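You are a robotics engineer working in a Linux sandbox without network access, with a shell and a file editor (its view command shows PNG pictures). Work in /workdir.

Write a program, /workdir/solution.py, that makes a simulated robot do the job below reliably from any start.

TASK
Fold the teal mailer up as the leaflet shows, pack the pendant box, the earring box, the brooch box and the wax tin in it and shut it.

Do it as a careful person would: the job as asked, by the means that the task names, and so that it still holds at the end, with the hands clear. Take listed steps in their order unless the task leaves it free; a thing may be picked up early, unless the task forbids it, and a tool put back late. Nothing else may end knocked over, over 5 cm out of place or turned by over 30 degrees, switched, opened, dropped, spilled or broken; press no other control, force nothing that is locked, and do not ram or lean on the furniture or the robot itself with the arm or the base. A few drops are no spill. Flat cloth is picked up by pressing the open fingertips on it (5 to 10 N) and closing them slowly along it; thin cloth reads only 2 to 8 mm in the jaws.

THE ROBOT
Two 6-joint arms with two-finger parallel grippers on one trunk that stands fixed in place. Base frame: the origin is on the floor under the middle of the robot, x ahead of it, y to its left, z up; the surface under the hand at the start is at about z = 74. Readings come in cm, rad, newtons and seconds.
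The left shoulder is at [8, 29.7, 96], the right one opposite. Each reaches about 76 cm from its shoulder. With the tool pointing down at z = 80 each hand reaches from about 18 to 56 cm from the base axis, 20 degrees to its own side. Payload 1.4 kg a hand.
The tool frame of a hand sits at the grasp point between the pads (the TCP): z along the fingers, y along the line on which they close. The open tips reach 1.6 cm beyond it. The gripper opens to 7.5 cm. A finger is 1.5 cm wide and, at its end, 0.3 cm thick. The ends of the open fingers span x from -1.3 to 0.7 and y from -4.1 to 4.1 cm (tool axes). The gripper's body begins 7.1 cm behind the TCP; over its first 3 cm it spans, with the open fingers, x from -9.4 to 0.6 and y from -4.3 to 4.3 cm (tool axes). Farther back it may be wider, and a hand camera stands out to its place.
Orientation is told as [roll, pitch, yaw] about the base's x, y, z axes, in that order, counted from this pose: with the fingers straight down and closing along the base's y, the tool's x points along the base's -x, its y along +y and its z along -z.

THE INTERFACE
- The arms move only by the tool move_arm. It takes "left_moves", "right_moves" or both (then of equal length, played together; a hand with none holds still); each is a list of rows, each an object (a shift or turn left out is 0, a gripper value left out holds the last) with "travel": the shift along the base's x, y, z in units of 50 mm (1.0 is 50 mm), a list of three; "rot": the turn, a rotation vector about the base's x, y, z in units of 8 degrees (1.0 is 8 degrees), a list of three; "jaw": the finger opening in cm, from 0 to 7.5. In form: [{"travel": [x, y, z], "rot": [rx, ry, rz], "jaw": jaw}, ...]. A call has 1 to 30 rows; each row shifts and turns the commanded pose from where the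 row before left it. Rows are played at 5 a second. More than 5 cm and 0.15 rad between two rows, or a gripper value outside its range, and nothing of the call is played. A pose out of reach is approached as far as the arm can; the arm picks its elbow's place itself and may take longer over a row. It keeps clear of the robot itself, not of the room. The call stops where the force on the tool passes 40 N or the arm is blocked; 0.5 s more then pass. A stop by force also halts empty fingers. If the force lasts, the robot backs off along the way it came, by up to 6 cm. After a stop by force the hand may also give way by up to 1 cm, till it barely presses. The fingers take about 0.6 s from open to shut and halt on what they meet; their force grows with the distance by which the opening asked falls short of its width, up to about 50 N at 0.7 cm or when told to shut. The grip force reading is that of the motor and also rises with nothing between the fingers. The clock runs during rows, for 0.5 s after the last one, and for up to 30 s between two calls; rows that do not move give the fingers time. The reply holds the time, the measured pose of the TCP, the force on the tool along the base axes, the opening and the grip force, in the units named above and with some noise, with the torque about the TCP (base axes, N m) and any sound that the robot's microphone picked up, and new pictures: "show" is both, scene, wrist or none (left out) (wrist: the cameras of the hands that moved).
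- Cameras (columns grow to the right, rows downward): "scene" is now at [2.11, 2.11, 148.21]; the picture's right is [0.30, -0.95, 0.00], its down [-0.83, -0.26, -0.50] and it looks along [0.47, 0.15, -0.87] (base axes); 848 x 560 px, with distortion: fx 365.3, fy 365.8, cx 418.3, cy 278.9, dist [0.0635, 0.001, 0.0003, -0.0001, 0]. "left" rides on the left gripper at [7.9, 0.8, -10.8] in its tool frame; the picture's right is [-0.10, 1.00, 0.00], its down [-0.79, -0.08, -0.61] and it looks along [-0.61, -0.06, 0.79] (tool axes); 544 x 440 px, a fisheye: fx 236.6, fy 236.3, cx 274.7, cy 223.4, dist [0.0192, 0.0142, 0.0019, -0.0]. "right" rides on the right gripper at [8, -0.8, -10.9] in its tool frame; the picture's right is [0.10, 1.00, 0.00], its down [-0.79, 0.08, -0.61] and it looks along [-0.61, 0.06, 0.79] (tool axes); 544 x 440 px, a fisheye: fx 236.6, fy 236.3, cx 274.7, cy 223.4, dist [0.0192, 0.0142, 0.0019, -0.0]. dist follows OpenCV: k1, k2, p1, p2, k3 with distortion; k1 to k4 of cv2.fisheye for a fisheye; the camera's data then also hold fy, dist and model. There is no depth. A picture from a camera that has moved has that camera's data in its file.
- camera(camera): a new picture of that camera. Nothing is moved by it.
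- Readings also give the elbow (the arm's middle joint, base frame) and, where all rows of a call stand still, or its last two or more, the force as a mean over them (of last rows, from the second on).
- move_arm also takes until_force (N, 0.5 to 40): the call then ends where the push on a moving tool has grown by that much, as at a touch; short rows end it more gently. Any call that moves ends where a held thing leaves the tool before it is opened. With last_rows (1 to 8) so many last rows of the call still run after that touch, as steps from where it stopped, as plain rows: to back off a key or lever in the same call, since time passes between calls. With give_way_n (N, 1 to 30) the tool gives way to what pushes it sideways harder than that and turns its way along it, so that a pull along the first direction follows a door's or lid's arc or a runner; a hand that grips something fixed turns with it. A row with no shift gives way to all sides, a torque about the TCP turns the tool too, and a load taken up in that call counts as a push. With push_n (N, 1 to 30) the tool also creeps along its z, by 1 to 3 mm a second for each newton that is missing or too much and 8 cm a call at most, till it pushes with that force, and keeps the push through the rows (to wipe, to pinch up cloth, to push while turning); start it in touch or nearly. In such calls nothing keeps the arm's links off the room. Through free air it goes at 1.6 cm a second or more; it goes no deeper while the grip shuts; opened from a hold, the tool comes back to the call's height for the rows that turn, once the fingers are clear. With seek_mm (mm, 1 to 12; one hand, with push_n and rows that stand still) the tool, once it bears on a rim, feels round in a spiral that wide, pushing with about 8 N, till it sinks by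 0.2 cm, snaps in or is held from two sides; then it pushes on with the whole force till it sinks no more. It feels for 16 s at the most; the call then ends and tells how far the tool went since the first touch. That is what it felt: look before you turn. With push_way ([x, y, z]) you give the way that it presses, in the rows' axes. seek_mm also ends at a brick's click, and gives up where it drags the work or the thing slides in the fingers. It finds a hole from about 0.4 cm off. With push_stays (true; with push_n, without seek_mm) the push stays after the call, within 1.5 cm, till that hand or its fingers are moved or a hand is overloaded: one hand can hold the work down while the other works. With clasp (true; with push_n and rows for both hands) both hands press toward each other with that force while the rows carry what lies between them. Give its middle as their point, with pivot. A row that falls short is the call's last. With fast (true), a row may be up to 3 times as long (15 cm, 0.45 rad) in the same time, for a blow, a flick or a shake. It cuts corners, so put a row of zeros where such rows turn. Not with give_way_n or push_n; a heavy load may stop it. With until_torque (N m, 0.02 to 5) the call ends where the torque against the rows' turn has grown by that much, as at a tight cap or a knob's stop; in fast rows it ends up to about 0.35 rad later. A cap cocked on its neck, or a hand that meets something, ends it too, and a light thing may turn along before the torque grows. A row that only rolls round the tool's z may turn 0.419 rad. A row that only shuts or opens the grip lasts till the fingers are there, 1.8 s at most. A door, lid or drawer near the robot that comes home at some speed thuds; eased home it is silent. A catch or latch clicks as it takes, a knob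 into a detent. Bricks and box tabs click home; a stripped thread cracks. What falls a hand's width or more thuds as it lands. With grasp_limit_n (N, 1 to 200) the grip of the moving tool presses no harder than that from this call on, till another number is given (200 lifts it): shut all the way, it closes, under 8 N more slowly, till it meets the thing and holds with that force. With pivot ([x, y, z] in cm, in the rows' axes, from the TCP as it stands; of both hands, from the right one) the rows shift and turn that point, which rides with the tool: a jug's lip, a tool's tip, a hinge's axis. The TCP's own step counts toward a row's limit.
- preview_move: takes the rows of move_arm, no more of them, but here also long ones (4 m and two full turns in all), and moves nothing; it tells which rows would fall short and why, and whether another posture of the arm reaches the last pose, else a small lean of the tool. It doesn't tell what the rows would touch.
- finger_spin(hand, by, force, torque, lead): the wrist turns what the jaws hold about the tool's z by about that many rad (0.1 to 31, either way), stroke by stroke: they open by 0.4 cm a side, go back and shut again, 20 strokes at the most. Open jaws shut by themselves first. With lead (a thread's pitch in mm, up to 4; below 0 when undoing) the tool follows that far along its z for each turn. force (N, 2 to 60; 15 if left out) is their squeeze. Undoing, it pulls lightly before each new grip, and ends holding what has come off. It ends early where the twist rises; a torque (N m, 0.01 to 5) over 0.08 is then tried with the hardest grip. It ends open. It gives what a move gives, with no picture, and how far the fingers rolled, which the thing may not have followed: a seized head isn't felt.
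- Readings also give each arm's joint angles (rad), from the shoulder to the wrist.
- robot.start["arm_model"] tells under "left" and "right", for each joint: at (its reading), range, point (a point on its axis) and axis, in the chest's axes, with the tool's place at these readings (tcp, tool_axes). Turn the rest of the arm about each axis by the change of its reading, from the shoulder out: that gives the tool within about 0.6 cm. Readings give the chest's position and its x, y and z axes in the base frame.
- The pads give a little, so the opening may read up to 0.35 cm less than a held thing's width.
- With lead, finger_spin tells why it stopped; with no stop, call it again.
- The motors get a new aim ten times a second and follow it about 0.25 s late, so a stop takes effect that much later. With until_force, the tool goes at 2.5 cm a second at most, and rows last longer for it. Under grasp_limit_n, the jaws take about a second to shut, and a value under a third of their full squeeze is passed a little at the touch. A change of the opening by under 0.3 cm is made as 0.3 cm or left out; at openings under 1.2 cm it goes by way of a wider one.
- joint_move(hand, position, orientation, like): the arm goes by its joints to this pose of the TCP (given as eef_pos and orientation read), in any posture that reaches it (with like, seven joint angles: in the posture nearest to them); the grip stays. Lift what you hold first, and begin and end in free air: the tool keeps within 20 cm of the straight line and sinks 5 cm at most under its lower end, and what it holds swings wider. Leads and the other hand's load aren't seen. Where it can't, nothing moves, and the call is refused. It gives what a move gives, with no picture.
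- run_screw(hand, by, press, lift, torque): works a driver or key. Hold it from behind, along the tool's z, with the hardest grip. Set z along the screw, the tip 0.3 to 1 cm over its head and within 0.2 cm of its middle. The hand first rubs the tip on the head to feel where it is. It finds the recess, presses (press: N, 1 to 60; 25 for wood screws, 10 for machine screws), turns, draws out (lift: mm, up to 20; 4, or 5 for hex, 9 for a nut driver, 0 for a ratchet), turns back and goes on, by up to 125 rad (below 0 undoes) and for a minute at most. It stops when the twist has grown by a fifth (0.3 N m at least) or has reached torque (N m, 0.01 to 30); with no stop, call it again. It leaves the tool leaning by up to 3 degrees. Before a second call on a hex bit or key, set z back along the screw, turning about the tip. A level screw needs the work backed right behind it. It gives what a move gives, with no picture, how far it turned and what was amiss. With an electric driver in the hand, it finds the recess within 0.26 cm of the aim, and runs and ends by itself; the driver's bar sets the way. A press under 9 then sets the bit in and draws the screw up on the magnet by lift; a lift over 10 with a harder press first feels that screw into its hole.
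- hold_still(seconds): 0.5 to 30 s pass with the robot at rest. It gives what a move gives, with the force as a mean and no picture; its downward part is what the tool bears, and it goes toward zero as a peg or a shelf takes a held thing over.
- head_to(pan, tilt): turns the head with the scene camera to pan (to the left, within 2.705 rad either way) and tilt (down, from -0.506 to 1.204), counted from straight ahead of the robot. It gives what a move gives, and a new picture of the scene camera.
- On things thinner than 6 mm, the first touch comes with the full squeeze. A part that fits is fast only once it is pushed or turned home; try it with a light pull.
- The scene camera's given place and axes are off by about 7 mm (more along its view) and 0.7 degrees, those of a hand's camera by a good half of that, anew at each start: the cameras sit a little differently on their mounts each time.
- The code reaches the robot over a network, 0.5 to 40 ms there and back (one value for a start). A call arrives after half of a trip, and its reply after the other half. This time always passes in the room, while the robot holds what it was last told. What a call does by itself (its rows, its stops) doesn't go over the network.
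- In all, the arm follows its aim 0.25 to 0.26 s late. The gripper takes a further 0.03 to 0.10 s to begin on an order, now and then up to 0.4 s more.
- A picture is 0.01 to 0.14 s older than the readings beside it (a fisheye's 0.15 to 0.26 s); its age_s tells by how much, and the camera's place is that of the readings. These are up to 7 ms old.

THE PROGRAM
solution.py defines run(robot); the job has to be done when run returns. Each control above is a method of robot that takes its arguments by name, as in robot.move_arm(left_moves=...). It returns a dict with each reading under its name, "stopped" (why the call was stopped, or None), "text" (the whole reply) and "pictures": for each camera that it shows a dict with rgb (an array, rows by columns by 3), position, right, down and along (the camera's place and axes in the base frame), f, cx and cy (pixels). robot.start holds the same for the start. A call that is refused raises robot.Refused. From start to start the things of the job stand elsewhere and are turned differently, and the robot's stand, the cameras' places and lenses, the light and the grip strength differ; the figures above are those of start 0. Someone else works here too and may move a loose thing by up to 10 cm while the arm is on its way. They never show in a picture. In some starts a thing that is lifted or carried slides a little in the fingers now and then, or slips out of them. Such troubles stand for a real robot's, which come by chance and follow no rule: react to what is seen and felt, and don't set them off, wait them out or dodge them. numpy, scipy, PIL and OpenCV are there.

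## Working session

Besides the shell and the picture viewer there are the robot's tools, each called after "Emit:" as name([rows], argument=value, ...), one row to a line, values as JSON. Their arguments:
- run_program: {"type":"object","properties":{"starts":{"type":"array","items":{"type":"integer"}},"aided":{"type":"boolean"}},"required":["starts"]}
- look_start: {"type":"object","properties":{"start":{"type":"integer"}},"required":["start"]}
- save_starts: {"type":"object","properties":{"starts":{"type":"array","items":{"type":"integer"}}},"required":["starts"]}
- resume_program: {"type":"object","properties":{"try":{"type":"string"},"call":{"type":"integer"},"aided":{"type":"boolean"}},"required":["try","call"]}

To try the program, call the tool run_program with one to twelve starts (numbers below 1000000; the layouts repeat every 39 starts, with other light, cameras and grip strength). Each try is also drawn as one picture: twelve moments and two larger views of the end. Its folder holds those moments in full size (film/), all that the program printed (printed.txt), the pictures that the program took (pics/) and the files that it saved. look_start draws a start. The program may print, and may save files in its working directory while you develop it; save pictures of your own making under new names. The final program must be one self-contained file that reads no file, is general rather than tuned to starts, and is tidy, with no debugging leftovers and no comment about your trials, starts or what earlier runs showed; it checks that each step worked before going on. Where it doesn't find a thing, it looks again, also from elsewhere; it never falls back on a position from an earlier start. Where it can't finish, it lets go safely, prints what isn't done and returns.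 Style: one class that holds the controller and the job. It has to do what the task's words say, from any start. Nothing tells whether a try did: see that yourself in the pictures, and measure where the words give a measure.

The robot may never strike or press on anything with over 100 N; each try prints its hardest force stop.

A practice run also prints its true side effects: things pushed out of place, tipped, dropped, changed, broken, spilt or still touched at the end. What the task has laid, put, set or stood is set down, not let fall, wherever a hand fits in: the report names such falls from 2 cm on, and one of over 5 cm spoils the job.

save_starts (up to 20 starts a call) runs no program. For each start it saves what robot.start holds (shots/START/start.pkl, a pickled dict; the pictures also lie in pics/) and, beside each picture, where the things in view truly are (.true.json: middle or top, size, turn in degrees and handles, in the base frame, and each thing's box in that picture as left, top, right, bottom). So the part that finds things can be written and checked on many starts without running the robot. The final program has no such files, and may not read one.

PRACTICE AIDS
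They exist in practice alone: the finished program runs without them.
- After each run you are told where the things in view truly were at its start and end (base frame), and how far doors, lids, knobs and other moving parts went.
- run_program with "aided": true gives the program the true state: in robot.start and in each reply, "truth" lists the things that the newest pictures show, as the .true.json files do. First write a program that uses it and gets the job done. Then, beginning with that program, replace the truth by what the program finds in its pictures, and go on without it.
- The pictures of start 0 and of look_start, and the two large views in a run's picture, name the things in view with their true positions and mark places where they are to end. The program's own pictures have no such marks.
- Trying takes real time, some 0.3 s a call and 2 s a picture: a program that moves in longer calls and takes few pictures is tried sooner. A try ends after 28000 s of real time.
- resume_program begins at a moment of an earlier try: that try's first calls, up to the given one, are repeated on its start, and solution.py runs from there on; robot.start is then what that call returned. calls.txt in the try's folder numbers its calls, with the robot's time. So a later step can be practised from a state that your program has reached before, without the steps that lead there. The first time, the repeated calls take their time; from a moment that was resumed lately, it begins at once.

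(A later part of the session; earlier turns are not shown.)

```bash
cd /workdir/dev; cat p5_*.py p6_*.py
```

```text
    # ---- shifting the mailer ----

    def obstacles(self, but=None):
        """Points on the leaflet, on a wall at the table's ends and on the things that lie about."""
        points = [self.leaflet + [0, 0, z] for z in range(0, 21, 3)]
        points += [grid(np.arange(15, 80, 2), self.table[1:], z).reshape(-1, 3) for z in range(0, 31, 3)]
        for name, spot in self.things.items():
            if name != but:
                corners = outline(name, spot, THINGS[name][2])
                points += [corners + (np.roll(corners, 1, 0) - corners) * k for k in (0, 0.25, 0.5, 0.75)]
        return np.vstack(points)

    def raised(self, place):
        """Points on the edges of the card that stand off the table."""
        card = card_points(self.angles, place)
        return card[card[:, 2] > TABLE + 0.6]

    def can_reach(self, hand, pose, obstacles, margin=1.2, bend=0.55):
        """Whether a hand gets into a pose, clear of obstacles and with its elbow still bent that far."""
        if (np.linalg.norm(pose[0] - 20 * pose[1][:, 2] - self.arm[hand]['point'][1]) > 58
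                or grazes(pose, obstacles, margin) or grazes(pose, PLATE, margin + 0.6)):
            return False
        q, spare = self.inverse(hand, *pose[:2])
        return spare > 0.06 and q[2] > bend

    def is_doubted(self, spot, within):
        return any(np.hypot(*(doubted[:2] - spot[:2])) < within for doubted in self.doubted)

    def pushes(self, goal):
        """Pushes at the card's edges, the most useful first: the fingertip's way, and where the mailer ends."""
        def room(at, turn):
            x, y = ((card[::3, :2] - middle) @ rz(turn)[:2, :2].T + at).T
            return min(1.5, foot.query(np.c_[x, y])[0].min(), (np.minimum(self.beyond(y - 1), self.beyond(y + 1)) - x).min())

        card = card_points(self.angles, (0, 0, 0)) - [0, 0, TABLE]
        middle = card[:, :2].mean(0)
        radius = 0.9 * np.sqrt(((card[:, :2] - middle)**2).sum(1).mean())
        low = EDGE_CUT & (card[:, 2] < 0.5)
        rim, outward = card[low, :2], EDGE_NORMAL[low, :2]
        roomy = cKDTree(card[:, :2]).query(rim + 1.2 * outward)[0] > 1.1
        beside = [cKDTree(rim).query(rim + side * outward[:, ::-1] * [1, -1])[0] < 0.3 for side in (-1, 1)]
        foot = cKDTree(np.unique(self.obstacles()[:, :2], axis=0))
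        start, target = (rz(place[2])[:2, :2] @ middle + place[:2] for place in (self.place, goal))
        first, options = room(start, self.place[2]), []
        for (point, normal), slant in product(zip(*(a[roomy & beside[0] & beside[1]][::3] for a in (rim, outward))), (-12, 0, 12)):
            force, arm = -rz(slant)[:2, :2] @ normal, point - middle
            rate = np.degrees(arm[0] * force[1] - arm[1] * force[0]) / radius**2
            at, turn, crowding = start, self.place[2], 0
            way = [at + rz(turn)[:2, :2] @ (arm + k * normal) for k in (1.2, 0.3)]
            for _ in range(min(14, int(45 / (0.7 * abs(rate) + 1e-3)))):
                at, turn = at + 0.7 * rz(turn + 0.35 * rate)[:2, :2] @ force, turn + 0.7 * rate
                axes, free = rz(turn)[:2, :2], room(at, turn)
                way, crowding = way + [at + axes @ (arm + 0.3 * normal)], max(crowding, first - free)
                miss = np.hypot(np.linalg.norm(at - target), radius * np.radians(wrap(turn - goal[2])))
                if (min(way[0][0], way[-1][0]) > max(self.table[0] + 1, 21) and at[0] > min(self.table[0] + 8, start[0])
                        and not self.is_doubted(way[0], 0.6)):
                    options.append((miss + 4 * crowding - free, np.array(way), np.r_[at - axes @ middle, turn]))
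        return [option[1:] for option in sorted(options, key=lambda option: option[0])]

    def pusher(self, way, end):
        """A hand and its poses for drawing a fingertip along a way on the table, or None.

        The fingers trail the wrist, since a fingertip that points ahead jams on the table.
        """
        obstacles, raised = self.obstacles(), (self.raised(self.place), self.raised(end))
        heading = np.r_[way[-1] - way[1], 0] / np.linalg.norm(way[-1] - way[1])
        for hand in sorted(SIDE, key=lambda hand: -SIDE[hand] * way[:, 1].mean()):
            away = np.r_[way.mean(0) - self.arm[hand]['point'][0][:2], 0]
            bearing = np.degrees(np.arctan2(away[1], away[0]))
            for back, turn in product((0, 15, 28, 38), (0, 35, -35)):
                tilt = 12 * heading - back * away / np.linalg.norm(away)
                axes = spin(np.radians(np.cross([0, 0, 1], tilt))) @ rz(bearing + turn) @ DOWN
                poses = [(np.r_[point, TABLE - 0.05] - axes @ lowest(axes), axes, 0, FREE) for point in way]
                if (tilt @ heading > 6 and np.linalg.norm(tilt) < 42 and not any(grazes(poses[k], raised[k], 1.5) for k in (0, -1))
                        and all(self.can_reach(hand, poses[k], obstacles) for k in (0, -1))):
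                    return hand, poses
        return None

    def shove(self):
        """Gives the mailer one push toward its place."""
        for way, end in self.pushes(self.goal())[:600]:
            if (found := self.pusher(way, end)):
                hand, poses = found
                self.doubted = self.doubted[-1:] + [way[0]]
                self.travel(hand, (poses[0][0] + [0, 0, 1], *poses[0][1:]), 8)
                self.follow(hand, poses + [(poses[-2][0] + [0, 0, 1], *poses[-1][1:])], 0.7)
                self.place = end
                return
        raise Trouble('no hand reaches an edge to push at')

    def on_front(self, hand, jaw=0, tip=0, down=0):
        """The pose with the jaws on the standing front wall, with the mailer's other side tipped up by that angle."""
        wall, pivot = self.angles['front'], np.array([0, 20, 0])
        point, axes = np.array([-5.15 - 3.2 * cos(wall), 3.4, 0.15 + 3.2 * sin(wall)]), ry(wall - 90) @ lean(28, 0, -90)
        return self.to_base(hand, pivot + rx(-tip) @ (point - pivot), rx(-tip) @ axes, jaw, [0, 0, -down], [0.7, 0, 1.6])

    def hold_front(self, hand):
        self.travel(hand, self.on_front(hand, 3), 9)
        self.follow(hand, [self.on_front(hand)] * 6, grasp_limit_n=30)

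    def drag(self):
        """Takes the mailer by its front wall and draws it onto the bench."""
        hand = 'left' if self.place[1] > 0 else 'right'
        self.hold_front(hand)
        self.place = BENCH.copy()
        self.follow(hand, [self.on_front(hand)], 0.6)

    def stage(self):
        """The lid's angle at this stage, and how near to the robot the mailer may lie for its next fold."""
        back = self.angles['back']
        back, nearest = (0, 29) if back < 30 else (38, 34) if back < 62 else (75, 40.5)
        return back, max(nearest, min(self.table[0] + 8, 40.6))

    def clearance(self, points):
        return (self.beyond(points[:, 1]) - points[:, 0]).min()

    def lid_room(self, place):
        """For each hand, how far it stays from the leaflet when it gets behind the lid. 3 is plenty."""
        back = self.stage()[0]
        rot, origin = frame(place)
        sweep = np.array([[24 - back / 20 if back < 62 else 0, v, 0] for v in range(12, 31, 2)])
        return {hand: min(3, self.clearance(sweep * [1, side, 1] @ rot.T + origin)) for hand, side in SIDE.items()}

    def goal(self):
        """The place nearest to the bench where the mailer and a hand behind it keep clear of the leaflet."""
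        back, nearest = self.stage()
        places = product(np.arange(nearest + 1.5, 42.1 if back else 41.1, 0.5), (-1, 0, 1), (-3, 0, 3))
        for place in sorted(places, key=lambda place: np.linalg.norm((place - BENCH) * [1, 1.5, 0.6])):
            if min(max(self.lid_room(place).values()), self.clearance(card_points({'back': back}, place))) > 2:
                return np.array(place, float)
        return np.array([nearest + 1.2, 0, 0])

    def lies_well(self):
        x, y, turn = self.place
        nearest = self.stage()[1]
        farthest = BENCH[0] + 1.5 if max(self.lid_room(self.place).values()) > 0.8 else nearest + 1.8
        slack = 1.5 if self.angles['front'] > 60 else 2.4
        return nearest < x < farthest and abs(y) < slack and abs(wrap(turn)) < 2.6 * slack

    # ---- folding ----

    def prise(self, hand):
        """Bends a wing of the flat lid up, so that a finger fits under it.

        One fingertip stands on the lid and the other on the table beyond the wing. The jaws nip the
        wing's edge and go on closing, while the hand rocks over the standing finger.
        """
        def rock(angle, gap, reach, jaw, height=CARD - 0.05, down=0, inward=0):
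            return self.to_base(hand, [16.3, 12.13 - reach, height], rx(angle) @ lean(0, 35), jaw,
                                [0, -inward, -down], [0.7, -gap / 2, 1.6])

        def standing(push):
            return rock(start, 6.8, 6.3, 6.8, down=push)

        start, wing, self.prised = -5.5, 4.5, hand
        self.travel(hand, rock(start, 6.8, 6.3, 6.8, 1.6), 4)
        push = self.bear(hand, standing, 22)
        axis = rz(self.place[2])[:, 0] * SIDE[hand]
        while start < 1.5 and axis @ self.reading[f'{hand}_wrist_torque'] > 0.3:        # all the load is on the outer finger
            start, push = start + 1, push + 1.5 + (22 - self.reading[f'{hand}_force'][2]) / 2
            self.follow(hand, [standing(push)])
        start += (0, -1.5, 1)[self.round % 3]
        self.follow(hand, [rock(start, 6.1, 6.2, wing - 0.3, down=push + 1, inward=4)], 0.5, grasp_limit_n=7.5)
        gap, poses = max(wing + 0.5, self.reading[f'{hand}_finger_gap'] - 0.6), []
        for angle in np.linspace(start + 2.5, 24, 4):
            reach = wing + gap * cos(angle) - np.sqrt(wing**2 - (gap * sin(angle))**2)
            poses.append(rock(angle, gap, reach, None, down=push + 1, inward=4))
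        self.follow(hand, poses, 0.45)
        self.wait(0.5)
        self.angles[f'{hand} wing'] = 14 if self.reading[f'{hand}_finger_gap'] > wing else 5
        self.follow(hand, [rock(24, gap, reach, gap + 1.2, 0.6), rock(12, gap, reach, gap + 1.2, 2.5)], grasp_limit_n=200)

    def sweep(self, hand, behind, angles, finger=TIP, step=1.2):
        """Pushes a panel round its crease; behind gives the hand's stop for each angle."""
        self.stroke(hand, [behind(angle) for angle in angles], step, finger)

    def raise_back(self, hand, start, far, rest):
        """Gets behind the lid, under its raised wing at first, and folds the back wall over that far, to stay at rest."""
        def behind(angle, v=None):
            v = v or np.interp(angle, [0, 10, 25], [8.7, 8.4, 6.5])
            flat = lean(np.interp(angle, [0, 15, 60, 120, 160], [65, 78, 78, 68, 55]), np.interp(angle, [0, 60, 140], [22, 16, 5]))
            axes = flat @ rz(np.interp(angle, [0, 20, 140], [0, 12, 100]))
            return [5.15 + 11.5 * cos(angle) + 0.15 * sin(angle), v, 0.25 + 11.5 * sin(angle)], axes

        finger = np.array([0.6, 3.75, 1.6])
        if far < 90:
            self.hold_down(OTHER[hand], 0, 6, lean(35, 0, -90), 20)
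        else:
            self.hold_down(OTHER[hand], -2, 11, lean(40, 10), 21)
        self.reach(hand, *behind(start, 13.2), 7.5, 4, finger)
        way = [angle for angle in (5, 10, 17, 25, 40, 55, 70, 80, 95, 110, 125, 140, 148) if start < angle < far]
        self.sweep(hand, behind, [start, *way, far], finger)
        self.wait(5)
        self.sweep(hand, behind, np.linspace(far, rest - 8, 6), finger, 1.5)
        self.angles['back'] = rest
        self.stroke(hand, [behind(rest - 8, 15)], 2, finger)

    def raise_front(self, hand, pin, far, rest):
        """Gets under the front wall, while the other hand tips the mailer back at first, and folds it that far, to stay at rest.

        The floor is pinned at u = pin: the farther ahead, the better it stays down, but the less room the wall has.
        """
        def tipping(angle):
            angle = self.angles['back'] - angle
            return [5.15 + 14.5 * cos(angle) - 0.4 * sin(angle), 4.5, 0.15 + 14.5 * sin(angle)], lean(30, 15, -90)

        def pressed(angle, force=3.3):
            reach = np.interp(angle, [0, 40, 90], [4.7, 4.5, 4.2])
            along, across = np.array([-cos(angle), 0, sin(angle)]), np.array([sin(angle), 0, cos(angle)])
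            late = np.interp(angle, [20, 120], [0, 1])
            return ([-5.15, -2.5, 0.15] + reach * along - 0.3 * across, lean(12 + 18 * late, 29 + 19 * late, -90 - 25 * late),
                    0, force * across * np.interp(angle, [8, 30, 135, 145], [0, 1, 1, 1.8]))

        other, under = OTHER[hand], ([-8.7, -2.5, 0.7], pressed(55)[1])
        self.reach(hand, [-12, -2.5, 1], pressed(0)[1], 0, 4)
        if self.angles['front'] < 25:
            self.reach(other, *tipping(-14), 0, 12)
            self.sweep(other, tipping, [-5, 4, 13, 22], step=0.6)
            self.stroke(hand, [under], 0.7)
        self.hold_down(other, pin, 2.8, lean(43, 3, -90), 23)
        self.stroke(hand, [under], 0.7)
        self.sweep(hand, pressed, [angle for angle in (45, 65, 80, 95, 110, 125, 135) if angle < far] + [far], step=0.8)
        self.wait(5)
        self.sweep(hand, lambda angle: pressed(angle, 0), np.linspace(far - 15, rest - 8, 4), step=1.2)
        self.angles['front'] = rest
        point, axes = pressed(rest - 8)[:2]
        self.stroke(hand, [(point + away, axes) for away in ([-1.2, 1, 1], [-2, 9, 3])], 2)

    def fold_ear(self, hand, wall):
        """Folds an ear far in, so that it stays inside the side wall. A low push spares the wall's own crease."""
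        ear, sign = f'{hand} {wall} ear', 1 if wall == 'back' else -1
        rot, shift = fold(self.angles)[wall]

        def pressed(angle, force=1.1, reach=None):
            reach = reach or np.interp(angle, [0, 60], [4.0, 3.7])
            along, across = np.array([0, cos(angle), sin(angle)]), np.array([0, -sin(angle), cos(angle)])
            late = np.interp(angle, [30, 120], [0, 1])
            axes = lean(45, 27 - 10 * late, -108 - 12 * late) if wall == 'back' else lean(42, 18 - 18 * late, -90 + 20 * late)
            low = np.interp(angle, [-25, 0, 60, 135], [1.6, 1.6, 1.6, 1.0] if wall == 'back' else [2.5, 1.6, 1.5, 1.0])
            return (rot @ ([sign * (5.15 + low), 8.5, 0.15] + reach * along - 0.3 * across) + shift, axes,
                    0, force * rot @ across * np.interp(angle, [0, 20], [0, 1]))

        self.hold_for_side(hand, self.hold_side)
        self.reach(hand, *pressed(-15, 0, 7.5)[:3], 7)
        self.sweep(hand, pressed, [-25, 0, 20, 40, 60, 80, 100, 120, 137 + 7 * min(self.round, 2)], step=0.8)
        self.wait(5)
        self.sweep(hand, lambda angle: pressed(angle, 0), [120, 100, 65])
        self.angles[ear] = 80
        self.stroke(hand, [(pressed(65)[0] + [0, 4, 2], pressed(65)[1])], 2)

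    def hold_ears(self, hand):
        """Pins the mailer by the two ears of one side. Gives the poses that draw them together, which stands their walls up."""
        def pressing(push, way=1.0):
            point = [way * (back - front) / 2, 9.2, 4.35 + 0.85 * way]
            return self.to_base(hand, point, rz(-3) @ lean(45, 0, 90), 2.2 + way * (2.8 + front + back),
                                [0, 0, -push], [-1.3, 0, 0.5])

        front, back = (np.clip(5 * cos(self.angles[wall]) - 1.2, 0, 1.1) for wall in ('front', 'back'))
        tcp, *rest = pressing(0)
        self.travel(hand, (tcp + [0, 0, 1.2], *rest), 8)
        push = self.bear(hand, pressing, 18)
        return [pressing(push, way) for way in np.repeat([0.8, 0.6, 0.4, 0.2, 0], 2)]

    def stands(self, hand):
        """Whether a side wall stands, with its inner wall rolled in."""
        outer, top, inner = (self.angles[f'{hand} {name}'] for name in ('outer', 'top', 'inner'))
        return outer > 78 and outer + top + inner > 240

    def hold_for_side(self, hand, by_wall):
        """Holds the mailer with the other hand: in the given way if that hand's side wall stands, else on the floor."""
        if self.stands(OTHER[hand]):
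            by_wall(OTHER[hand])
        else:
            self.hold_down(OTHER[hand], -0.2, 3.2, lean(41, 4, -90), 20, 9)

    def lift_side(self, hand):
        """Gets under a side wall while the other hand tips the mailer, and stands it up, so that it stays half raised."""
        def stop(v, z, out=40, force=0.0, ahead=30):
            return [-0.7, v, z], lean(out, ahead), 0, [0, -force, 0]

        other = OTHER[hand]
        self.hold_front(other)
        self.reach(hand, *stop(22, 0.9, ahead=15)[:3], 7)
        self.follow(other, [self.on_front(other, tip=5)], 0.4)
        self.stroke(hand, [stop(21, 0.7, ahead=15), stop(19.1, 0.7, ahead=15)], 0.8)
        self.follow(other, [self.on_front(other), self.on_front(other, down=6)], 0.4)
        self.stroke(hand, [stop(19.0, 1.8, 42, 0.2, 15), stop(18.3, 4.0, 44, 0.4, 20), stop(16.5, 6.5, 44, 0.5),
                           stop(14, 8.5, 42, 0.5), stop(11, 9.6, 40, 0.5), stop(8, 9.7, 35, 0.5)], 0.8)
        self.wait(3)
        self.stroke(hand, [stop(12, 9.6), stop(16, 8.5), stop(18, 9.5)], 1.5)
        self.angles.update({f'{hand} outer': 45, f'{hand} inner': 8})

    def crease_side(self, hand):
        """Breaks the crease at the outer wall's top, which the narrow strip beside it would otherwise leave straight."""
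        def clamped(outer, inner, jaw=0, spare=-0.25, force=0):
            along = np.array([0, cos(outer), sin(outer)])
            point = [-1.5, 8.83, 0.15] + 5.31 * along + spare * np.array([0, cos(inner), sin(inner)])
            return self.to_base(hand, point, lean(90 - inner, 28), jaw, -force * along, [0.7, 0, 1.6])

        def hooked(v, z, inward, gap):
            return self.to_base(hand, [-1.5, v, z], lean(-inward, 28), gap, finger=[0.7, -gap / 2, 1.6])

        outer = self.angles[f'{hand} outer']
        inner = outer + self.angles[f'{hand} top'] + self.angles[f'{hand} inner']
        self.hold_for_side(hand, self.pin_ridge)
        if inner < 120:
            self.travel(hand, clamped(outer, inner, 4, 7.5), 11)
            self.follow(hand, [clamped(outer, (outer + inner) / 2, 4)])
            self.follow(hand, [clamped(outer, outer + 3)] * 2, grasp_limit_n=30)
        else:       # the inner wall has been rolled in before: it is drawn out and straightened first
            self.travel(hand, hooked(5, 5.3, 12, 7.5), 11)
            self.follow(hand, [hooked(10.3, 5.3, 18, 7.5), hooked(12.4, 3.8, 22, 6), hooked(13.3, 2.6, 22, 2.5)], 0.6)
            self.follow(hand, [clamped(*stage, 0, 0.9) for stage in ((18, 112), (18, 112), (35, 80), (47, 38))], 0.5)
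            self.wait(4)
            self.follow(hand, [clamped(47, 48, 1.8, 0.9)] * 2 + [clamped(47, 50, 1.8, -0.6)] * 2 + [clamped(47, 50, 0, -0.6)] * 3, 0.4)
        for stage in ((36, 70), (25, 95), (14, 115), (10, 118)):
            self.follow(hand, [clamped(*stage, force=1.5)], 0.5)
        self.wait(7)
        self.follow(hand, [clamped(30, 118), clamped(45, 118), clamped(64, 118)], 0.5)
        self.wait(2)
        self.follow(hand, [clamped(47, 108), clamped(35, 100)] + [clamped(35, 100, 2.5)] * 2 + [clamped(35, 102, 2.5, 7.5)], grasp_limit_n=200)
        self.angles.update({f'{hand} outer': 36, f'{hand} top': 58, f'{hand} inner': 4 if inner < 120 else 25})

    def roll_side(self, hand):
        """One finger stands the outer wall up and backs it, while the other rolls the inner wall in until its tab clicks."""
        def backed(outer, out, gap, force, reach=4.3, down=0, jaw=None):
            along, across = np.array([0, cos(outer), sin(outer)]), np.array([0, -sin(outer), cos(outer)])
            return self.to_base(hand, [-0.9, 8.83, 0.15] + reach * along - 0.15 * across, lean(out, 33),
                                gap if jaw is None else jaw, force * across - [0, 0, down], [0.7, gap / 2, 1.6])

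        clicks = self.clicks
        self.pressed.discard(hand)
        draw = self.hold_side(OTHER[hand]) if self.stands(OTHER[hand]) else self.hold_ears(OTHER[hand])
        self.travel(hand, backed(14, 55, 7.5, 0, 7.5), 11)
        self.follow(hand, [backed(20, 55, 7.5, 0, 4.6)], 1)
        self.follow(hand, [backed(outer, 55 + outer / 18, 7.5, np.interp(outer, [30, 87], [0, 1.4])) for outer in (30, 45, 60, 75, 87)], 0.6)
        self.angles[f'{hand} outer'] = 87
        self.follow(hand, [backed(87, 60, gap, 1.4) for gap in (7, 6.5, 6, 5.5)], 0.3)
        self.follow(hand, [backed(87, 45, 5.5, 1.2), backed(87, 33, 5.2, 1)], 0.3)
        self.angles.update({f'{hand} top': 60, f'{hand} inner': 15})
        if draw:
            self.follow(OTHER[hand], draw)
            self.angles.update(front=90, back=90)
        self.follow(hand, [backed(87, *stop) for stop in ((22, 4.9, 0.8, 4.2, 1), (12, 4.6, 0.6, 4.0, 2), (3, 4.5, 0.5, 3.0, 3), (3, 4.4, 0.5, 2.0, 3),
                                                         (3, 4.2, 0.5, 1.0, 3), (3, 3.9, 0.5, 0.5, 3))], 0.3)
        self.follow(hand, [backed(90, 1, gap, 0.8, 0.6, 0, 0) for gap in (3, 2.2, 1.5, 1, 1, 1, 1, 1)], 0.5, grasp_limit_n=25)
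        self.angles.update({f'{hand} {name}': 90 for name in ('outer', 'top', 'inner', 'front ear', 'back ear')})
        self.seat_tab(hand, clicks)

    def astride(self, hand, height, jaw, down=0, ahead=33, u=-0.9):
        """The pose with the jaws on both faces of a side wall."""
        return self.to_base(hand, [u, 8.5, height], lean(0, ahead), jaw, [0, 0, -down], [0.7, 0, 1.6])

    def seat_tab(self, hand, clicks):
        """The tab still rides on the floor: grips the wall lightly and draws it down into its slot, lower down if need be."""
        self.follow(hand, [self.astride(hand, 1, 1.4)] * 3, grasp_limit_n=200)
        for height, grip in ((4.2, 13), (3.4, 12), (3.4, 10)):
            self.follow(hand, [self.astride(hand, height, 1.4)] * 2, 0.6, grasp_limit_n=200)
            self.follow(hand, [self.astride(hand, height, 0)] * 6, grasp_limit_n=grip)
            if height > 4:
                self.let_go(OTHER[hand], 3)
                self.park(OTHER[hand])
            for down in range(7, 32, 3):
                self.follow(hand, [self.astride(hand, height - down / 40, 0, down)] * 2)
                if self.clicks > clicks:
                    return
                if self.reading[f'{hand}_force'][2] > 26 or self.where(hand)[2] < 1.5:
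                    break
            self.follow(hand, [self.astride(hand, height - 0.4, 0)] + [self.astride(hand, height - 0.4, 1.4)] * 3, grasp_limit_n=200)
        self.let_go(hand, 7.5)

    def press_ridge(self, hand, u=-1.6, out=35):
        """Presses a side wall's tab right home, with the fingers' slanted edges across that wall's ridge."""
        def pressing(push):
            return self.to_base(hand, [u, 8.3, 5.7], rz(-5) @ lean(out, 0, 90), 3, [0, 0, -push], [-1.3, 0, 0.5])

        tcp, *rest = pressing(0)
        self.travel(hand, (tcp + [0, 0, 1.2], *rest), 8)
        self.bear(hand, pressing, 20)
        self.pressed.add(hand)

    def pin_ridge(self, hand):
        """Pins the mailer by a finished side wall, with the wrist well out of the other hand's way."""
        self.press_ridge(hand, -2.6, 47)

    def hold_side(self, hand):
        """Holds the mailer by a finished side wall."""
        self.travel(hand, self.astride(hand, 3.1, 3.5, 0, 45, -1.7), 8)
        self.follow(hand, [self.astride(hand, 3.1, 0, down, 45, -1.7) for down in (0, 0, 0, 0, 0, 0, 6)], grasp_limit_n=30)
```

```bash
cd /workdir/dev; cat p7_*.py p8_*.py p9_*.py
```

```text
    # ---- moving the things ----

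    @staticmethod
    def span(name, turn):
        """A thing's width between jaws that head that far off its long side."""
        length, width, _ = THINGS[name]
        return length if abs(sin(turn)) > 0.7 else width

    @staticmethod
    def clasp(spot, grip, height, jaw=None):
        """The pose with the jaws across a thing at a spot, with that thing so far off the table.

        A grip is the hand's heading from the thing's long side, its pitch, and how far the fingertips stay before the middle.
        """
        turn, pitch, before = grip
        rot, origin = frame(np.add(spot, [0, 0, turn]))
        axes = rot @ lean(0, pitch)
        return origin + rot @ [-before, 0, height + 0.4] - axes @ lowest(axes), axes, jaw, FREE

    def can_grip(self, hand, name, spot, grip, bend=0.55):
        obstacles = np.vstack([self.obstacles(name), self.raised(self.place)])
        return all(self.can_reach(hand, self.clasp(spot, grip, height, self.span(name, grip[0]) + 2), obstacles, 0.6, bend)
                   for height in (0, 3))

    def packing_grip(self, name, spot):
        """The hand and the grip with which a thing can go from a spot straight into its slot, or None."""
        hand = 'left' if spot[1] > 0 else 'right'
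        for turn in np.array([0, -30, 30]) - spot[2] if name == 'wax tin' else (90, -90):
            grip = (turn, *SLOTS[name][2:])
            if cos(spot[2] + turn) > 0.5 and self.can_grip(hand, name, spot, grip):
                return hand, grip
        return None

    def elbow_room(self):
        """The outline of the table's part that the mailer and the hands still need."""
        goal = self.goal()
        way = wrap(goal - self.place)
        points = [card_points(self.angles, self.place + k * way) for k in np.linspace(0, 1, 6)]
        wide = 18 if all(map(self.stands, SIDE)) else 23
        points += [grid(x + np.array([-8, 8]), y + np.array([-wide, wide])).reshape(-1, 3) for x, y, _ in (goal, BENCH)]
        return cv2.convexHull(np.vstack(points)[:, :2].astype(np.float32))

    def is_ready(self, name, spot, room, margin=3.0):
        """Whether a thing at a spot is out of the way, and handy for packing."""
        return (spot[0] < 55 and cv2.pointPolygonTest(room, tuple(map(float, spot[:2])), True) < -margin
                and self.packing_grip(name, spot) is not None)

    def free_spots(self, name, hand):
        """Spots on the hand's side where a thing would be ready, and would leave the others so; the handiest first."""
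        room, was = self.elbow_room(), self.things[name]
        others = [other for other, spot in self.things.items() if other != name and self.is_ready(other, spot, room)]
        best = (BENCH[0] + 2.5 * SLOTS[name][0], 31)
        for x, y in sorted(product(range(28, 54, 2), range(27, 47, 2)), key=lambda point: np.hypot(*np.subtract(point, best))):
            spot = np.array([x, y * SIDE[hand], 90.0])
            if x > self.table[0] + 4.5 and all(np.hypot(*(spot - at)[:2]) > 8.5 for other, at in self.things.items() if other != name):
                self.things[name] = spot
                fits = self.is_ready(name, spot, room, 5) and all(self.is_ready(other, self.things[other], room) for other in others)
                self.things[name] = was
                if fits:
                    yield spot

    def pick(self, hand, name, grip):
        """Looks at a thing from close by, takes it and lifts it a little."""
        was, width = self.things[name], self.span(name, grip[0])
        over = self.above(hand, *self.clasp(was, grip, 0)[:2], 8)[0]
        self.travel(hand, (*over[:2], min(7.5, width + 2.2), FREE), 8)
        self.wait(0.5)
        spot = self.find_thing(self.snap(hand), name, was, 3)
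        if spot is None or np.hypot(*(spot - was)[:2]) > 1.5:
            if not self.is_doubted(was, 1):
                self.doubted.append(was)
                raise Trouble(f'the {name} is not where it was')
            spot = was.copy()
        spot[2] = was[2] if name == 'wax tin' else was[2] + (spot[2] - was[2] + 45) % 90 - 45
        self.follow(hand, [self.clasp(spot, grip, 3)], 1.5)
        self.take(hand, name, spot, grip, width - 0.7, width + 0.7)
        self.follow(hand, [self.clasp(spot, grip, 3.3)])

    def take(self, hand, name, spot, grip, least, most, floor=0.0):
        """Lowers the open jaws round a thing and shuts them; their opening tells whether they have it."""
        self.follow(hand, [self.clasp(spot, grip, floor)], 0.8)
        self.follow(hand, [self.clasp(spot, grip, floor, 0)] * 6, grasp_limit_n=18)
        if not least < self.reading[f'{hand}_finger_gap'] < most:
            raise Trouble(f'the jaws missed the {name}')
        self.load = hand, self.clasp(spot, grip, floor)

    def set_down(self, hand, name, spot, grip, floor=0.0):
        self.follow(hand, [self.clasp(spot, grip, floor - 0.05)], 0.8)
        self.load, self.things[name] = None, spot
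        jaw = self.reading[f'{hand}_finger_gap'] + 0.9
        self.follow(hand, [self.clasp(spot, grip, floor, jaw)] * 3 + [self.clasp(spot, grip, 3)], 1.2, grasp_limit_n=200)

    def is_open(self, start, goal):
        """Whether a thing can be carried low from one spot to another, past the mailer's walls."""
        walls = self.raised(self.place)
        gaps = cKDTree(walls[walls[:, 2] > TABLE + 2, :2]).query(np.linspace(start, goal, 20)[:, :2])[0]
        return gaps.min() > min(gaps[0], 7) - 0.3

    def ways_aside(self, name):
        """Hands and grips that can take a thing to a spot where it is ready for packing, and those spots."""
        spot = self.things[name]
        for hand in sorted(SIDE, key=lambda hand: -SIDE[hand] * spot[1]):
            away = spot[:2] - self.arm[hand]['point'][0][:2]
            ahead = np.degrees(np.arctan2(away[1], away[0])) - spot[2]
            turns = (ahead + np.array([0, -30, 30, -60, 60, -90, 90]) if name == 'wax tin'
                     else sorted((0, 90, 180, 270), key=lambda turn: -cos(turn - ahead)))
            short = 0.3 if name == 'wax tin' else 1.2       # a round thing is squeezed out of jaws that stay short of its middle
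            choices = product(((0.9, 0), (0.7, 0.75 * short), (0.5, short), (0.33, short)), (0, -10, 10, -20, 20), turns, (20, 30, 10, 38, 0, 44, 48, 51, -15, -30))
            grips = list(islice((grip for (bend, before), twist, turn, pitch in choices
                                 if self.can_grip(hand, name, spot, grip := (turn + twist, pitch, before), bend)), 6))
            goals = islice((goal for goal in self.free_spots(name, hand) if self.is_open(spot, goal)), 6)
            for goal, grip, swing in product(goals, grips, (0, -35, 35, 180, 145, 215)):
                goal = np.r_[goal[:2], swing - grip[0] if name == 'wax tin' else swing + 90]
                if (abs(wrap(goal[2] - spot[2])) < 140 and abs(wrap(goal[2] + grip[0])) < 95
                        and self.packing_grip(name, goal) and self.can_grip(hand, name, goal, grip)):
                    yield name, hand, grip, goal

    def set_aside(self, name, hand, grip, goal):
        self.pick(hand, name, grip)
        self.follow(hand, [self.clasp(goal, grip, 3.3)], 2)
        self.set_down(hand, name, goal, grip)

    def way_in(self, hand, name, turn):
        """A thing's spots on its way into the mailer: beside the wall, just within it, and in its slot."""
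        rot, origin = frame(self.place)
        u, v = SLOTS[name][:2]
        return [np.r_[(origin + rot @ [*point, 0])[:2], self.place[2] - turn]
                for point in ((-3, 17 * SIDE[hand]), (u - 0.5, 3 * SIDE[hand]), (u, v))]

    def stow(self, hand, name, grip):
        """Sets a thing down in its slot, and takes the hand out of the mailer."""
        gate, within, slot = self.way_in(hand, name, grip[0])
        self.set_down(hand, name, slot, grip, CARD)
        self.stowed[name] = slot
        self.follow(hand, [self.clasp(within, grip, 7), self.clasp(gate, grip, 7)], 2)

    def pack(self, name):
        """Carries a thing over the side wall into its slot."""
        self.stowed.pop(name, None)
        if not self.packing_grip(name, self.things[name]):
            return self.nudge(name, [BENCH[0], np.copysign(31, self.things[name][1])])
        hand, grip = self.packing_grip(name, self.things[name])
        self.pick(hand, name, grip)
        gate, within, slot = self.way_in(hand, name, grip[0])
        way = (gate, 3.3), (gate, 7.2), (within, 7.2), (within, 4), (slot, 3.5)
        self.follow(hand, [self.clasp(spot, grip, height) for spot, height in way], 2)
        self.stow(hand, name, grip)

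    def put_right(self, name):
        """Takes a thing that has fallen into the mailer, and sets it down squarely in its slot."""
        rot, origin = frame(self.place)
        u, v, _ = ([*self.things[name][:2], TABLE] - origin) @ rot
        if abs(v) > 7.3 - THINGS[name][0] / 2 and self.round % 3 < 2:       # no finger fits between it and the wall
            return self.nudge(name, self.place[:2])
        hand = 'left' if v > 0 else 'right'
        spot = np.r_[(origin + rot @ [np.clip(u, -2.2, 2.6), np.clip(v, -3.6, 3.6), 0])[:2], self.place[2]]
        grip, final = (0, np.interp(u, [-1.8, 2.45], [27, 43]), np.interp(u, [-1.8, 2.45], [0.1, 0.6])), (0, *SLOTS[name][2:])
        gate, _, slot = self.way_in(hand, name, 0)
        self.travel(hand, self.clasp(gate, grip, 7, min(7.5, THINGS[name][0] + 2.4)), 8)
        self.follow(hand, [self.clasp(spot, grip, 7)], 2)
        self.take(hand, name, spot, grip, 1.4, 6.3, CARD)
        self.follow(hand, [self.clasp(spot, grip, 3), self.clasp(slot, final, 3)])
        self.stow(hand, name, final)

    def nudge(self, name, goal):
        """Draws a thing that the jaws cannot get at toward a goal, with a fingertip on its lid."""
        spot = self.things[name][:2]
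        heading = (goal - spot) / np.linalg.norm(goal - spot)
        way = spot - 0.4 * heading, spot + 4 * heading
        obstacles = np.vstack([self.obstacles(name), self.raised(self.place)])
        hands = sorted(SIDE, key=lambda hand: -SIDE[hand] * (spot[1] - self.place[1]))
        for hand, turn, ahead, out in product(hands, (-90, -45, 0), (10, 20, 30, 42), (20, 0)):
            axes = lean(out, ahead, turn)
            over, start, end = (self.to_base(hand, [x, SIDE[hand] * y, z], axes, 0, finger=lowest(axes), place=(0, 0, 0))
                                for (x, y), z in ((way[0], 6), (way[0], 2.5), (way[1], 2.5)))
            if all(self.can_reach(hand, pose, obstacles, 0.6) for pose in (start, end)):
                break
        else:
            raise Trouble(f'no hand gets at the {name}')
        if self.inside(spot):
            self.pin_ridge(OTHER[hand])
        self.travel(hand, over, 9)
        path = [(self.joints[hand], 0, FREE)] * 16 + self.line(hand, [(over[0] + end[0] - start[0], *end[1:])], 0.5)
        self.play({hand: path}, push_n=5, push_way=[0, 0, -1])
        self.take_aim(hand)
        self.adrift.add(hand)

    # ---- shutting ----

    def fold_wing(self, hand):
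        """Folds a wing of the lid far in, so that it will enter the side wall. A low push spares the lid's own crease."""
        def pressed(angle, force=(0, 0, 0), reach=3.1):
            along, across = np.array([0, cos(angle), sin(angle)]), np.array([0, -sin(angle), cos(angle)])
            late = np.interp(angle, [30, 120], [0, 1])
            return (rot @ ([14 + 0.9 * late, 7.72, 0.15] + reach * along - 0.3 * across) + shift,
                    lean(55 - 5 * late, 10 + 14 * late, 75 - 20 * late), 0, force)

        rot, shift = fold(self.angles)['lid']
        self.hold_side(OTHER[hand])
        self.reach(hand, *pressed(-15, reach=7.5)[:3], 9)
        self.sweep(hand, pressed, [-25, 0], step=0.8)
        push = np.zeros(3)
        for angle in (15, 28, 40, 50, 62, 76, 92, 110):     # the soft wrist falls behind, and has to catch up as it goes
            self.stroke(hand, [pressed(angle, push)], 0.8)
            push = np.clip(push + 2.5 * (pressed(angle)[0] - self.where(hand)), -6, 6)
        self.stroke(hand, [pressed(130, push / 2), pressed(155, [1, -0.6, 0])], 0.8)
        self.wait(5)
        self.sweep(hand, pressed, [120, 100, 65])
        self.angles[f'{hand} wing'] = 85
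        self.stroke(hand, [(pressed(65)[0] + [0, 5, 1], pressed(65)[1])], 2)

    def bend_tuck(self, hand):
        """Clamps the tuck flap and turns it forward on the upright lid."""
        def clamped(angle, jaw=0, down=0, spare=1.7, lid=0):
            along = np.array([-sin(lid), 0, cos(lid)])
            point = [5.15, 1, 5.46] + 9.96 * along + spare * np.array([-sin(angle), 0, cos(angle)])
            return point, ry(-angle) @ lean(30, 0, -90), jaw, -down * along

        lid = self.angles['lid'] + self.angles['back'] - 90
        self.pin_ridge(OTHER[hand])
        self.reach(hand, *clamped(lid + 10, 5, 0, 6.5, lid)[:3], 22)
        self.stroke(hand, [clamped(lid + 5, 5, lid=lid)], 1.2)
        self.stroke(hand, [clamped(lid + 5, lid=lid)] * 6, grasp_limit_n=25)
        self.sweep(hand, lambda angle: clamped(angle, 0, 3, lid=-angle / 20), [20, 40, 60, 80])
        self.wait(4)
        self.sweep(hand, clamped, [65, 48])
        self.stroke(hand, [clamped(48, 3)] * 3 + [clamped(48, 3, 0, 6.5)], 1.5, grasp_limit_n=200)
        self.angles['tuck'] = 45

    def close_lid(self, hand):
        """Pinches the corner between the lid and the tuck flap, and brings the flap in behind the front wall.

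        A blunt corner would slip out of the jaws and take the mailer with it, so they squeeze it to a sharp one.
        """
        def cornered(lid, pitch, depth=2.0, gap=2.1, down=0, behind=0):
            along, across = np.array([-sin(lid), 0, cos(lid)]), np.array([-cos(lid), 0, -sin(lid)])
            point = [5.15, 2, 5.46] + (9.96 - depth) * along - (0.15 + behind) * across
            return self.to_base(hand, point, ry(-pitch) @ lean(30, 0, -90), gap, [0, 0, -down], [0.7, gap / 2, 1.6])

        start = self.angles['lid']
        pitch = 3 + 0.75 * start
        if start < 15:
            self.pin_ridge(OTHER[hand])
        self.travel(hand, cornered(start, pitch, -4.5, 3.4, behind=1.2), 22)
        for depth in (-2, -1, 0, 1, 2):
            self.follow(hand, [cornered(start, pitch, depth, 3.4, np.interp(depth, [-2, 0], [0, 2.5]), 1.2)], 0.6)
        self.follow(hand, [cornered(start, pitch, 2, 2.7, 3, 0.5)] * 2 + [cornered(start + 3, pitch, down=3)] * 3)
        self.park(OTHER[hand])
        for lid in (15, 30, 45, 58, 65, 72):
            if lid > start + 3:
                self.angles.update(lid=lid, tuck=90)
                self.follow(hand, [cornered(lid, 0.8 * lid, down=2)], 0.7)
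        for stop in ((73, 50, 1.8, 2.5), (74, 35, 1.6, 2.8), (75, 15, 1.6, 3.2), (76, 15, 1.6, 5)):
            self.follow(hand, [cornered(*stop, down=1.5)], 0.7)
        for lid, down in ((82, 2), (90, 3), (92, 6)):
            self.angles['lid'] = lid
            self.follow(hand, [cornered(lid, 12, 1.6, 5, down)], 0.5)
        self.wait(30)

    def press_lid(self, hand):
        """Holds the lid down until its crease has settled, since only friction keeps it shut."""
        def pressing(lid, down):
            point = [5.15 - 8.3 * sin(lid) + 0.15 * cos(lid), 1, 5.46 + 8.3 * cos(lid) + 0.15 * sin(lid)]
            return point, lean(20, 10, -90), 0, [0, 0, -down]

        self.reach(hand, *pressing(self.angles['lid'] - 15, 0)[:3], 12)
        self.stroke(hand, [pressing(85, 1), pressing(91, 5)], 0.5)
        self.angles.update(lid=90, tuck=90)
        self.wait(30)

    # ---- the job ----

    def first_steps(self):
        """The steps that raise the back and the front wall."""
        angles, lifter = self.angles, max(SIDE, key=self.lid_room(self.place).get)
        if angles['back'] < 12:
            lifter = self.prised or lifter
            prised = angles[f'{lifter} wing'] > 8 and self.tries['prise up a wing'] > self.tries['lift the lid']
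            yield 'prise up a wing', prised, 8, lambda: self.prise(lifter)
        start = max(0, angles['back'] - 14)
        yield 'lift the lid', angles['back'] > 30, 5, lambda: self.raise_back(lifter, start, 86, 44)
        yield 'raise the back wall', angles['back'] > 62, 4, lambda: self.raise_back(lifter, start, 154, 78)
        upright = 62 if self.tries['raise the front wall'] > 2 or self.tries['fold the left back ear in'] else 74
        yield 'lift the front wall', angles['front'] > 35, 5, lambda: self.raise_front('left', -0.6, 108, 52)
        yield 'raise the front wall', angles['front'] > upright, 6, lambda: self.raise_front('left', 1.5, 145, 78)

    def steps(self):
        """The steps in their order: what is to be done, whether it is, how often it may be tried, and how."""
        angles = self.angles
        if not self.packed:
            yield 'find the things', len(self.things) == len(THINGS), 6, self.search
            room = self.elbow_room()
            astray = [name for name, spot in self.things.items() if not (self.inside(spot) or self.is_ready(name, spot, room))]
            move = next((move for name in astray for move in self.ways_aside(name)), None)
            yield 'lay the things ready', move is None, 16, lambda: self.set_aside(*move)
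        if angles['front'] < 60:
            yield 'push the mailer into place', self.lies_well(), 60, self.shove
        if not any(angles[f'{hand} outer'] > 27 for hand in SIDE):
            yield from self.first_steps()
        if angles['lid'] < 25:
            yield 'draw the mailer into place', self.lies_well(), 25, self.drag
        if all(angles[f'{hand} outer'] < 22 or self.stands(hand) for hand in SIDE):
            for hand, wall in product(SIDE, ('back', 'front')):
                ear = f'{hand} {wall} ear'
                enough = 74 if self.tries[f'fold the {ear} in'] < 3 else 68
                yield f'fold the {ear} in', self.stands(hand) or angles[ear] > enough, 7, lambda: self.fold_ear(hand, wall)
        for hand in self.prised, OTHER[self.prised]:    # once the back wall is upright, the bent wing is in its side's way
            lift, crease, roll = f'lift the {hand} wall', f'crease the {hand} wall', f'roll the {hand} wall in'
            bent = angles[f'{hand} top'] + angles[f'{hand} inner'] > 40
            yield lift, angles[f'{hand} outer'] > (18 if bent else 27), 4, lambda: self.lift_side(hand)
            yield crease, self.stands(hand) or bent and self.tries[crease] > self.tries[roll], 6, lambda: self.crease_side(hand)
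            yield roll, self.stands(hand), 5, lambda: self.roll_side(hand)
            yield f'press the {hand} tab home', hand in self.pressed, 4, lambda: self.press_ridge(hand)
        self.boxed, angles['front'], angles['back'] = True, 90, 90
        if not self.packed:
            for name in SLOTS:
                yield f'pack the {name}', self.inside(self.things[name]), 8, lambda: self.pack(name)
                mend = f'put the fallen {name} right'
                yield mend, name in self.stowed or self.tries[mend] > 5, 7, lambda: self.put_right(name)
            self.packed = True
        if angles['lid'] < 25:
            for hand in SIDE:
                yield f'fold the {hand} wing in', angles[f'{hand} wing'] > 75, 5, lambda: self.fold_wing(hand)
            yield 'bend the tuck flap', angles['tuck'] > 35, 4, lambda: self.bend_tuck('left')
        yield 'shut the lid', angles['lid'] > 65, 4, lambda: self.close_lid('left')
        yield 'press the lid down', angles['back'] + angles['lid'] > 177, 4, lambda: self.press_lid('left')

    def withdraw(self):
        """Puts back what is still carried, lets go and parks the hands."""
        hands = [self.mover, OTHER[self.mover]]
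        for _ in range(4):
            try:
                if self.load:
                    self.travel(*self.load, 7)
                    self.load = None
                for hand in hands:
                    self.park(hand)
                return
            except Trouble:
                with suppress(Trouble):
                    self.make_way(self.mover)
                hands.reverse()
        raise Trouble('the hands cannot get clear')

    def set_up(self):
        """Finds the flat mailer, the flaws of the arms and the cameras, and the free part of the table."""
        for pan, tilt in ((0, 1.05), (0, 1.05), (0.25, 0.95), (-0.25, 0.95)):
            self.reading = self.robot.head_to(pan=pan, tilt=tilt)
            self.withdraw()
            if self.calibrate():
                self.survey(self.snap())
                return self.look()
        raise Trouble('it is not in sight')

    def attempt(self, what, action):
        """Tries a step once, and looks at what has come of it."""
        self.round = self.tries[what]
        self.tries[what] += 1
        try:
            action()
        except Trouble as trouble:
            print(f'While trying to {what}: {trouble}.')
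        self.withdraw()
        self.look()

    def run(self):
        what = 'find the flat mailer'
        try:
            self.set_up()
            while step := next((step for step in self.steps() if not step[1]), None):
                what, _, limit, action = step
                if self.tries[what] >= limit:
                    raise Trouble(f'{limit} tries have failed')
                self.attempt(what, action)
        except Trouble as trouble:
            print(f'Not done: {what}, and all that follows it ({trouble}).')
            with suppress(Trouble):
                self.withdraw()
        else:
            print('The mailer is folded, packed and shut.')


def run(robot):
    Job(robot).run()
```

```bash
cd /workdir/dev; cat ed.py; cat p[0-9]_*.py > job.py; awk 'length>125{print FILENAME":"FNR":"length": "$0}' p[0-9]_*.py; python -m pyflakes job.py 2>&1 | head; python -m pycodestyle --max-line-length=130 job.py 2>&1 | head
```

```text
def sub(f,a,b,n=1):
    s=open(f).read(); assert s.count(a)>=1,(f,a); open(f,'w').write(s.replace(a,b) if n==0 else s.replace(a,b,n))
def redef(f,name,new):
    "replace a method (or module function) by new text"
    import re
    s=open(f).read(); m=re.search(r'^( *)(@staticmethod\n *)?def '+name+r'\(',s,re.M); ind=m.group(1)
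    e=re.search(r'^'+ind+r'(def |@|# ----)|^(def|class) |^[A-Z_]+(, [A-Z_]+)* = ',s[m.end():],re.M); end=m.end()+e.start() if e else len(s)
    tail=s[m.start():end]; gap=tail[len(tail.rstrip('\n')):]
    open(f,'w').write(s[:m.start()]+(new.strip('\n')+gap if new else '')+s[end:])
p1_head.py:36:126:     'front ear': ('front', 'u', 8.5, [(-10.37, 8.5), (-10.13, 10.85), (-8.7, 13.2), (-5.8, 13.2), (-5.5, 12.9), (-5.5, 8.5)]),
p1_head.py:45:132: THINGS = {'pendant box': (5.6, 4.0, 1.8), 'earring box': (4.0, 3.6, 1.8), 'brooch box': (4.8, 3.6, 1.8), 'wax tin': (3.8, 3.8, 1.7)}
p1_head.py:48:129:         'brooch box': [(0.02, -0.04, 0.2)], 'wax tin': [(0.255, -0.06, -0.37)]}     # of the lid, and of the foot if that differs
p2_arm.py:245:126:             with suppress(Trouble):                         # a wrist that is bent by its load may be told that it falls short
p2_arm.py:246:134:                 return self.play({hand: [(self.joints[hand], jaw, k * self.push[hand]) for k in (1, 0.7, 0.3, 0)]}, grasp_limit_n=200)
p4_see.py:45:130:         seen = cv2.GaussianBlur(picture['balanced'][part], (0, 0), 0.6).reshape(-1, 3) @ [[1, 0, 0.2], [-1, -1, 0.2], [0, 1, 0.2]]
p4_see.py:54:126:             regions = np.stack([lid * shown * paint(part, [top]), whole, (1 - whole) * teal, 1 + 0 * teal], -1).reshape(-1, 4)
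p4_see.py:108:129:             return min((np.r_[x[:k], value, x[k + 1:]] for value in (x[k], *values)), key=lambda trial: (misfit(trial)**2).sum())
p5_move.py:46:131:         for (point, normal), slant in product(zip(*(a[roomy & beside[0] & beside[1]][::3] for a in (rim, outward))), (-12, 0, 12)):
p5_move.py:75:131:                 if (tilt @ heading > 6 and np.linalg.norm(tilt) < 42 and not any(grazes(poses[k], raised[k], 1.5) for k in (0, -1))
p6_fold.py:43:131:             flat = lean(np.interp(angle, [0, 15, 60, 120, 160], [65, 78, 78, 68, 55]), np.interp(angle, [0, 60, 140], [22, 16, 5]))
p6_fold.py:61:129:         """Gets under the front wall, while the other hand tips the mailer back at first, and folds it that far, to stay at rest.
p6_fold.py:73:126:             return ([-5.15, -2.5, 0.15] + reach * along - 0.3 * across, lean(12 + 18 * late, 29 + 19 * late, -90 - 25 * late),
p6_fold.py:100:126:             axes = lean(45, 27 - 10 * late, -108 - 12 * late) if wall == 'back' else lean(42, 18 - 18 * late, -90 + 20 * late)
p6_fold.py:114:128:         """Pins the mailer by the two ears of one side. Gives the poses that draw them together, which stands their walls up."""
p6_fold.py:177:135:             self.follow(hand, [clamped(47, 48, 1.8, 0.9)] * 2 + [clamped(47, 50, 1.8, -0.6)] * 2 + [clamped(47, 50, 0, -0.6)] * 3, 0.4)
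p6_fold.py:183:143:         self.follow(hand, [clamped(47, 108), clamped(35, 100)] + [clamped(35, 100, 2.5)] * 2 + [clamped(35, 102, 2.5, 7.5)], grasp_limit_n=200)
p6_fold.py:198:141:         self.follow(hand, [backed(outer, 55 + outer / 18, 7.5, np.interp(outer, [30, 87], [0, 1.4])) for outer in (30, 45, 60, 75, 87)], 0.6)
p6_fold.py:206:151:         self.follow(hand, [backed(87, *stop) for stop in ((22, 4.9, 0.8, 4.2, 1), (12, 4.6, 0.6, 4.0, 2), (3, 4.5, 0.5, 3.0, 3), (3, 4.4, 0.5, 2.0, 3),
p6_fold.py:208:126:         self.follow(hand, [backed(90, 1, gap, 0.8, 0.6, 0, 0) for gap in (3, 2.2, 1.5, 1, 1, 1, 1, 1)], 0.5, grasp_limit_n=25)
p6_fold.py:217:126:         """The tab still rides on the floor: grips the wall lightly and draws it down into its slot, lower down if need be."""
p6_fold.py:231:133:             self.follow(hand, [self.astride(hand, height - 0.4, 0)] + [self.astride(hand, height - 0.4, 1.4)] * 3, grasp_limit_n=200)
p7_pack.py:14:126:         A grip is the hand's heading from the thing's long side, its pitch, and how far the fingertips stay before the middle.
p7_pack.py:54:127:         for x, y in sorted(product(range(28, 54, 2), range(27, 47, 2)), key=lambda point: np.hypot(*np.subtract(point, best))):
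p7_pack.py:56:135:             if x > self.table[0] + 4.5 and all(np.hypot(*(spot - at)[:2]) > 8.5 for other, at in self.things.items() if other != name):
p7_pack.py:58:133:                 fits = self.is_ready(name, spot, room, 5) and all(self.is_ready(other, self.things[other], room) for other in others)
p7_pack.py:108:129:             short = 0.3 if name == 'wax tin' else 1.2       # a round thing is squeezed out of jaws that stay short of its middle
p7_pack.py:109:164:             choices = product(((0.9, 0), (0.7, 0.75 * short), (0.5, short), (0.33, short)), (0, -10, 10, -20, 20), turns, (20, 30, 10, 38, 0, 44, 48, 51, -15, -30))
p7_pack.py:158:126:         grip, final = (0, np.interp(u, [-1.8, 2.45], [27, 43]), np.interp(u, [-1.8, 2.45], [0.1, 0.6])), (0, *SLOTS[name][2:])
p9_main.py:24:127:             astray = [name for name, spot in self.things.items() if not (self.inside(spot) or self.is_ready(name, spot, room))]
p9_main.py:42:128:             yield crease, self.stands(hand) or bent and self.tries[crease] > self.tries[roll], 6, lambda: self.crease_side(hand)
python3.13: No module named pyflakes
python3.13: No module named pycodestyle
```

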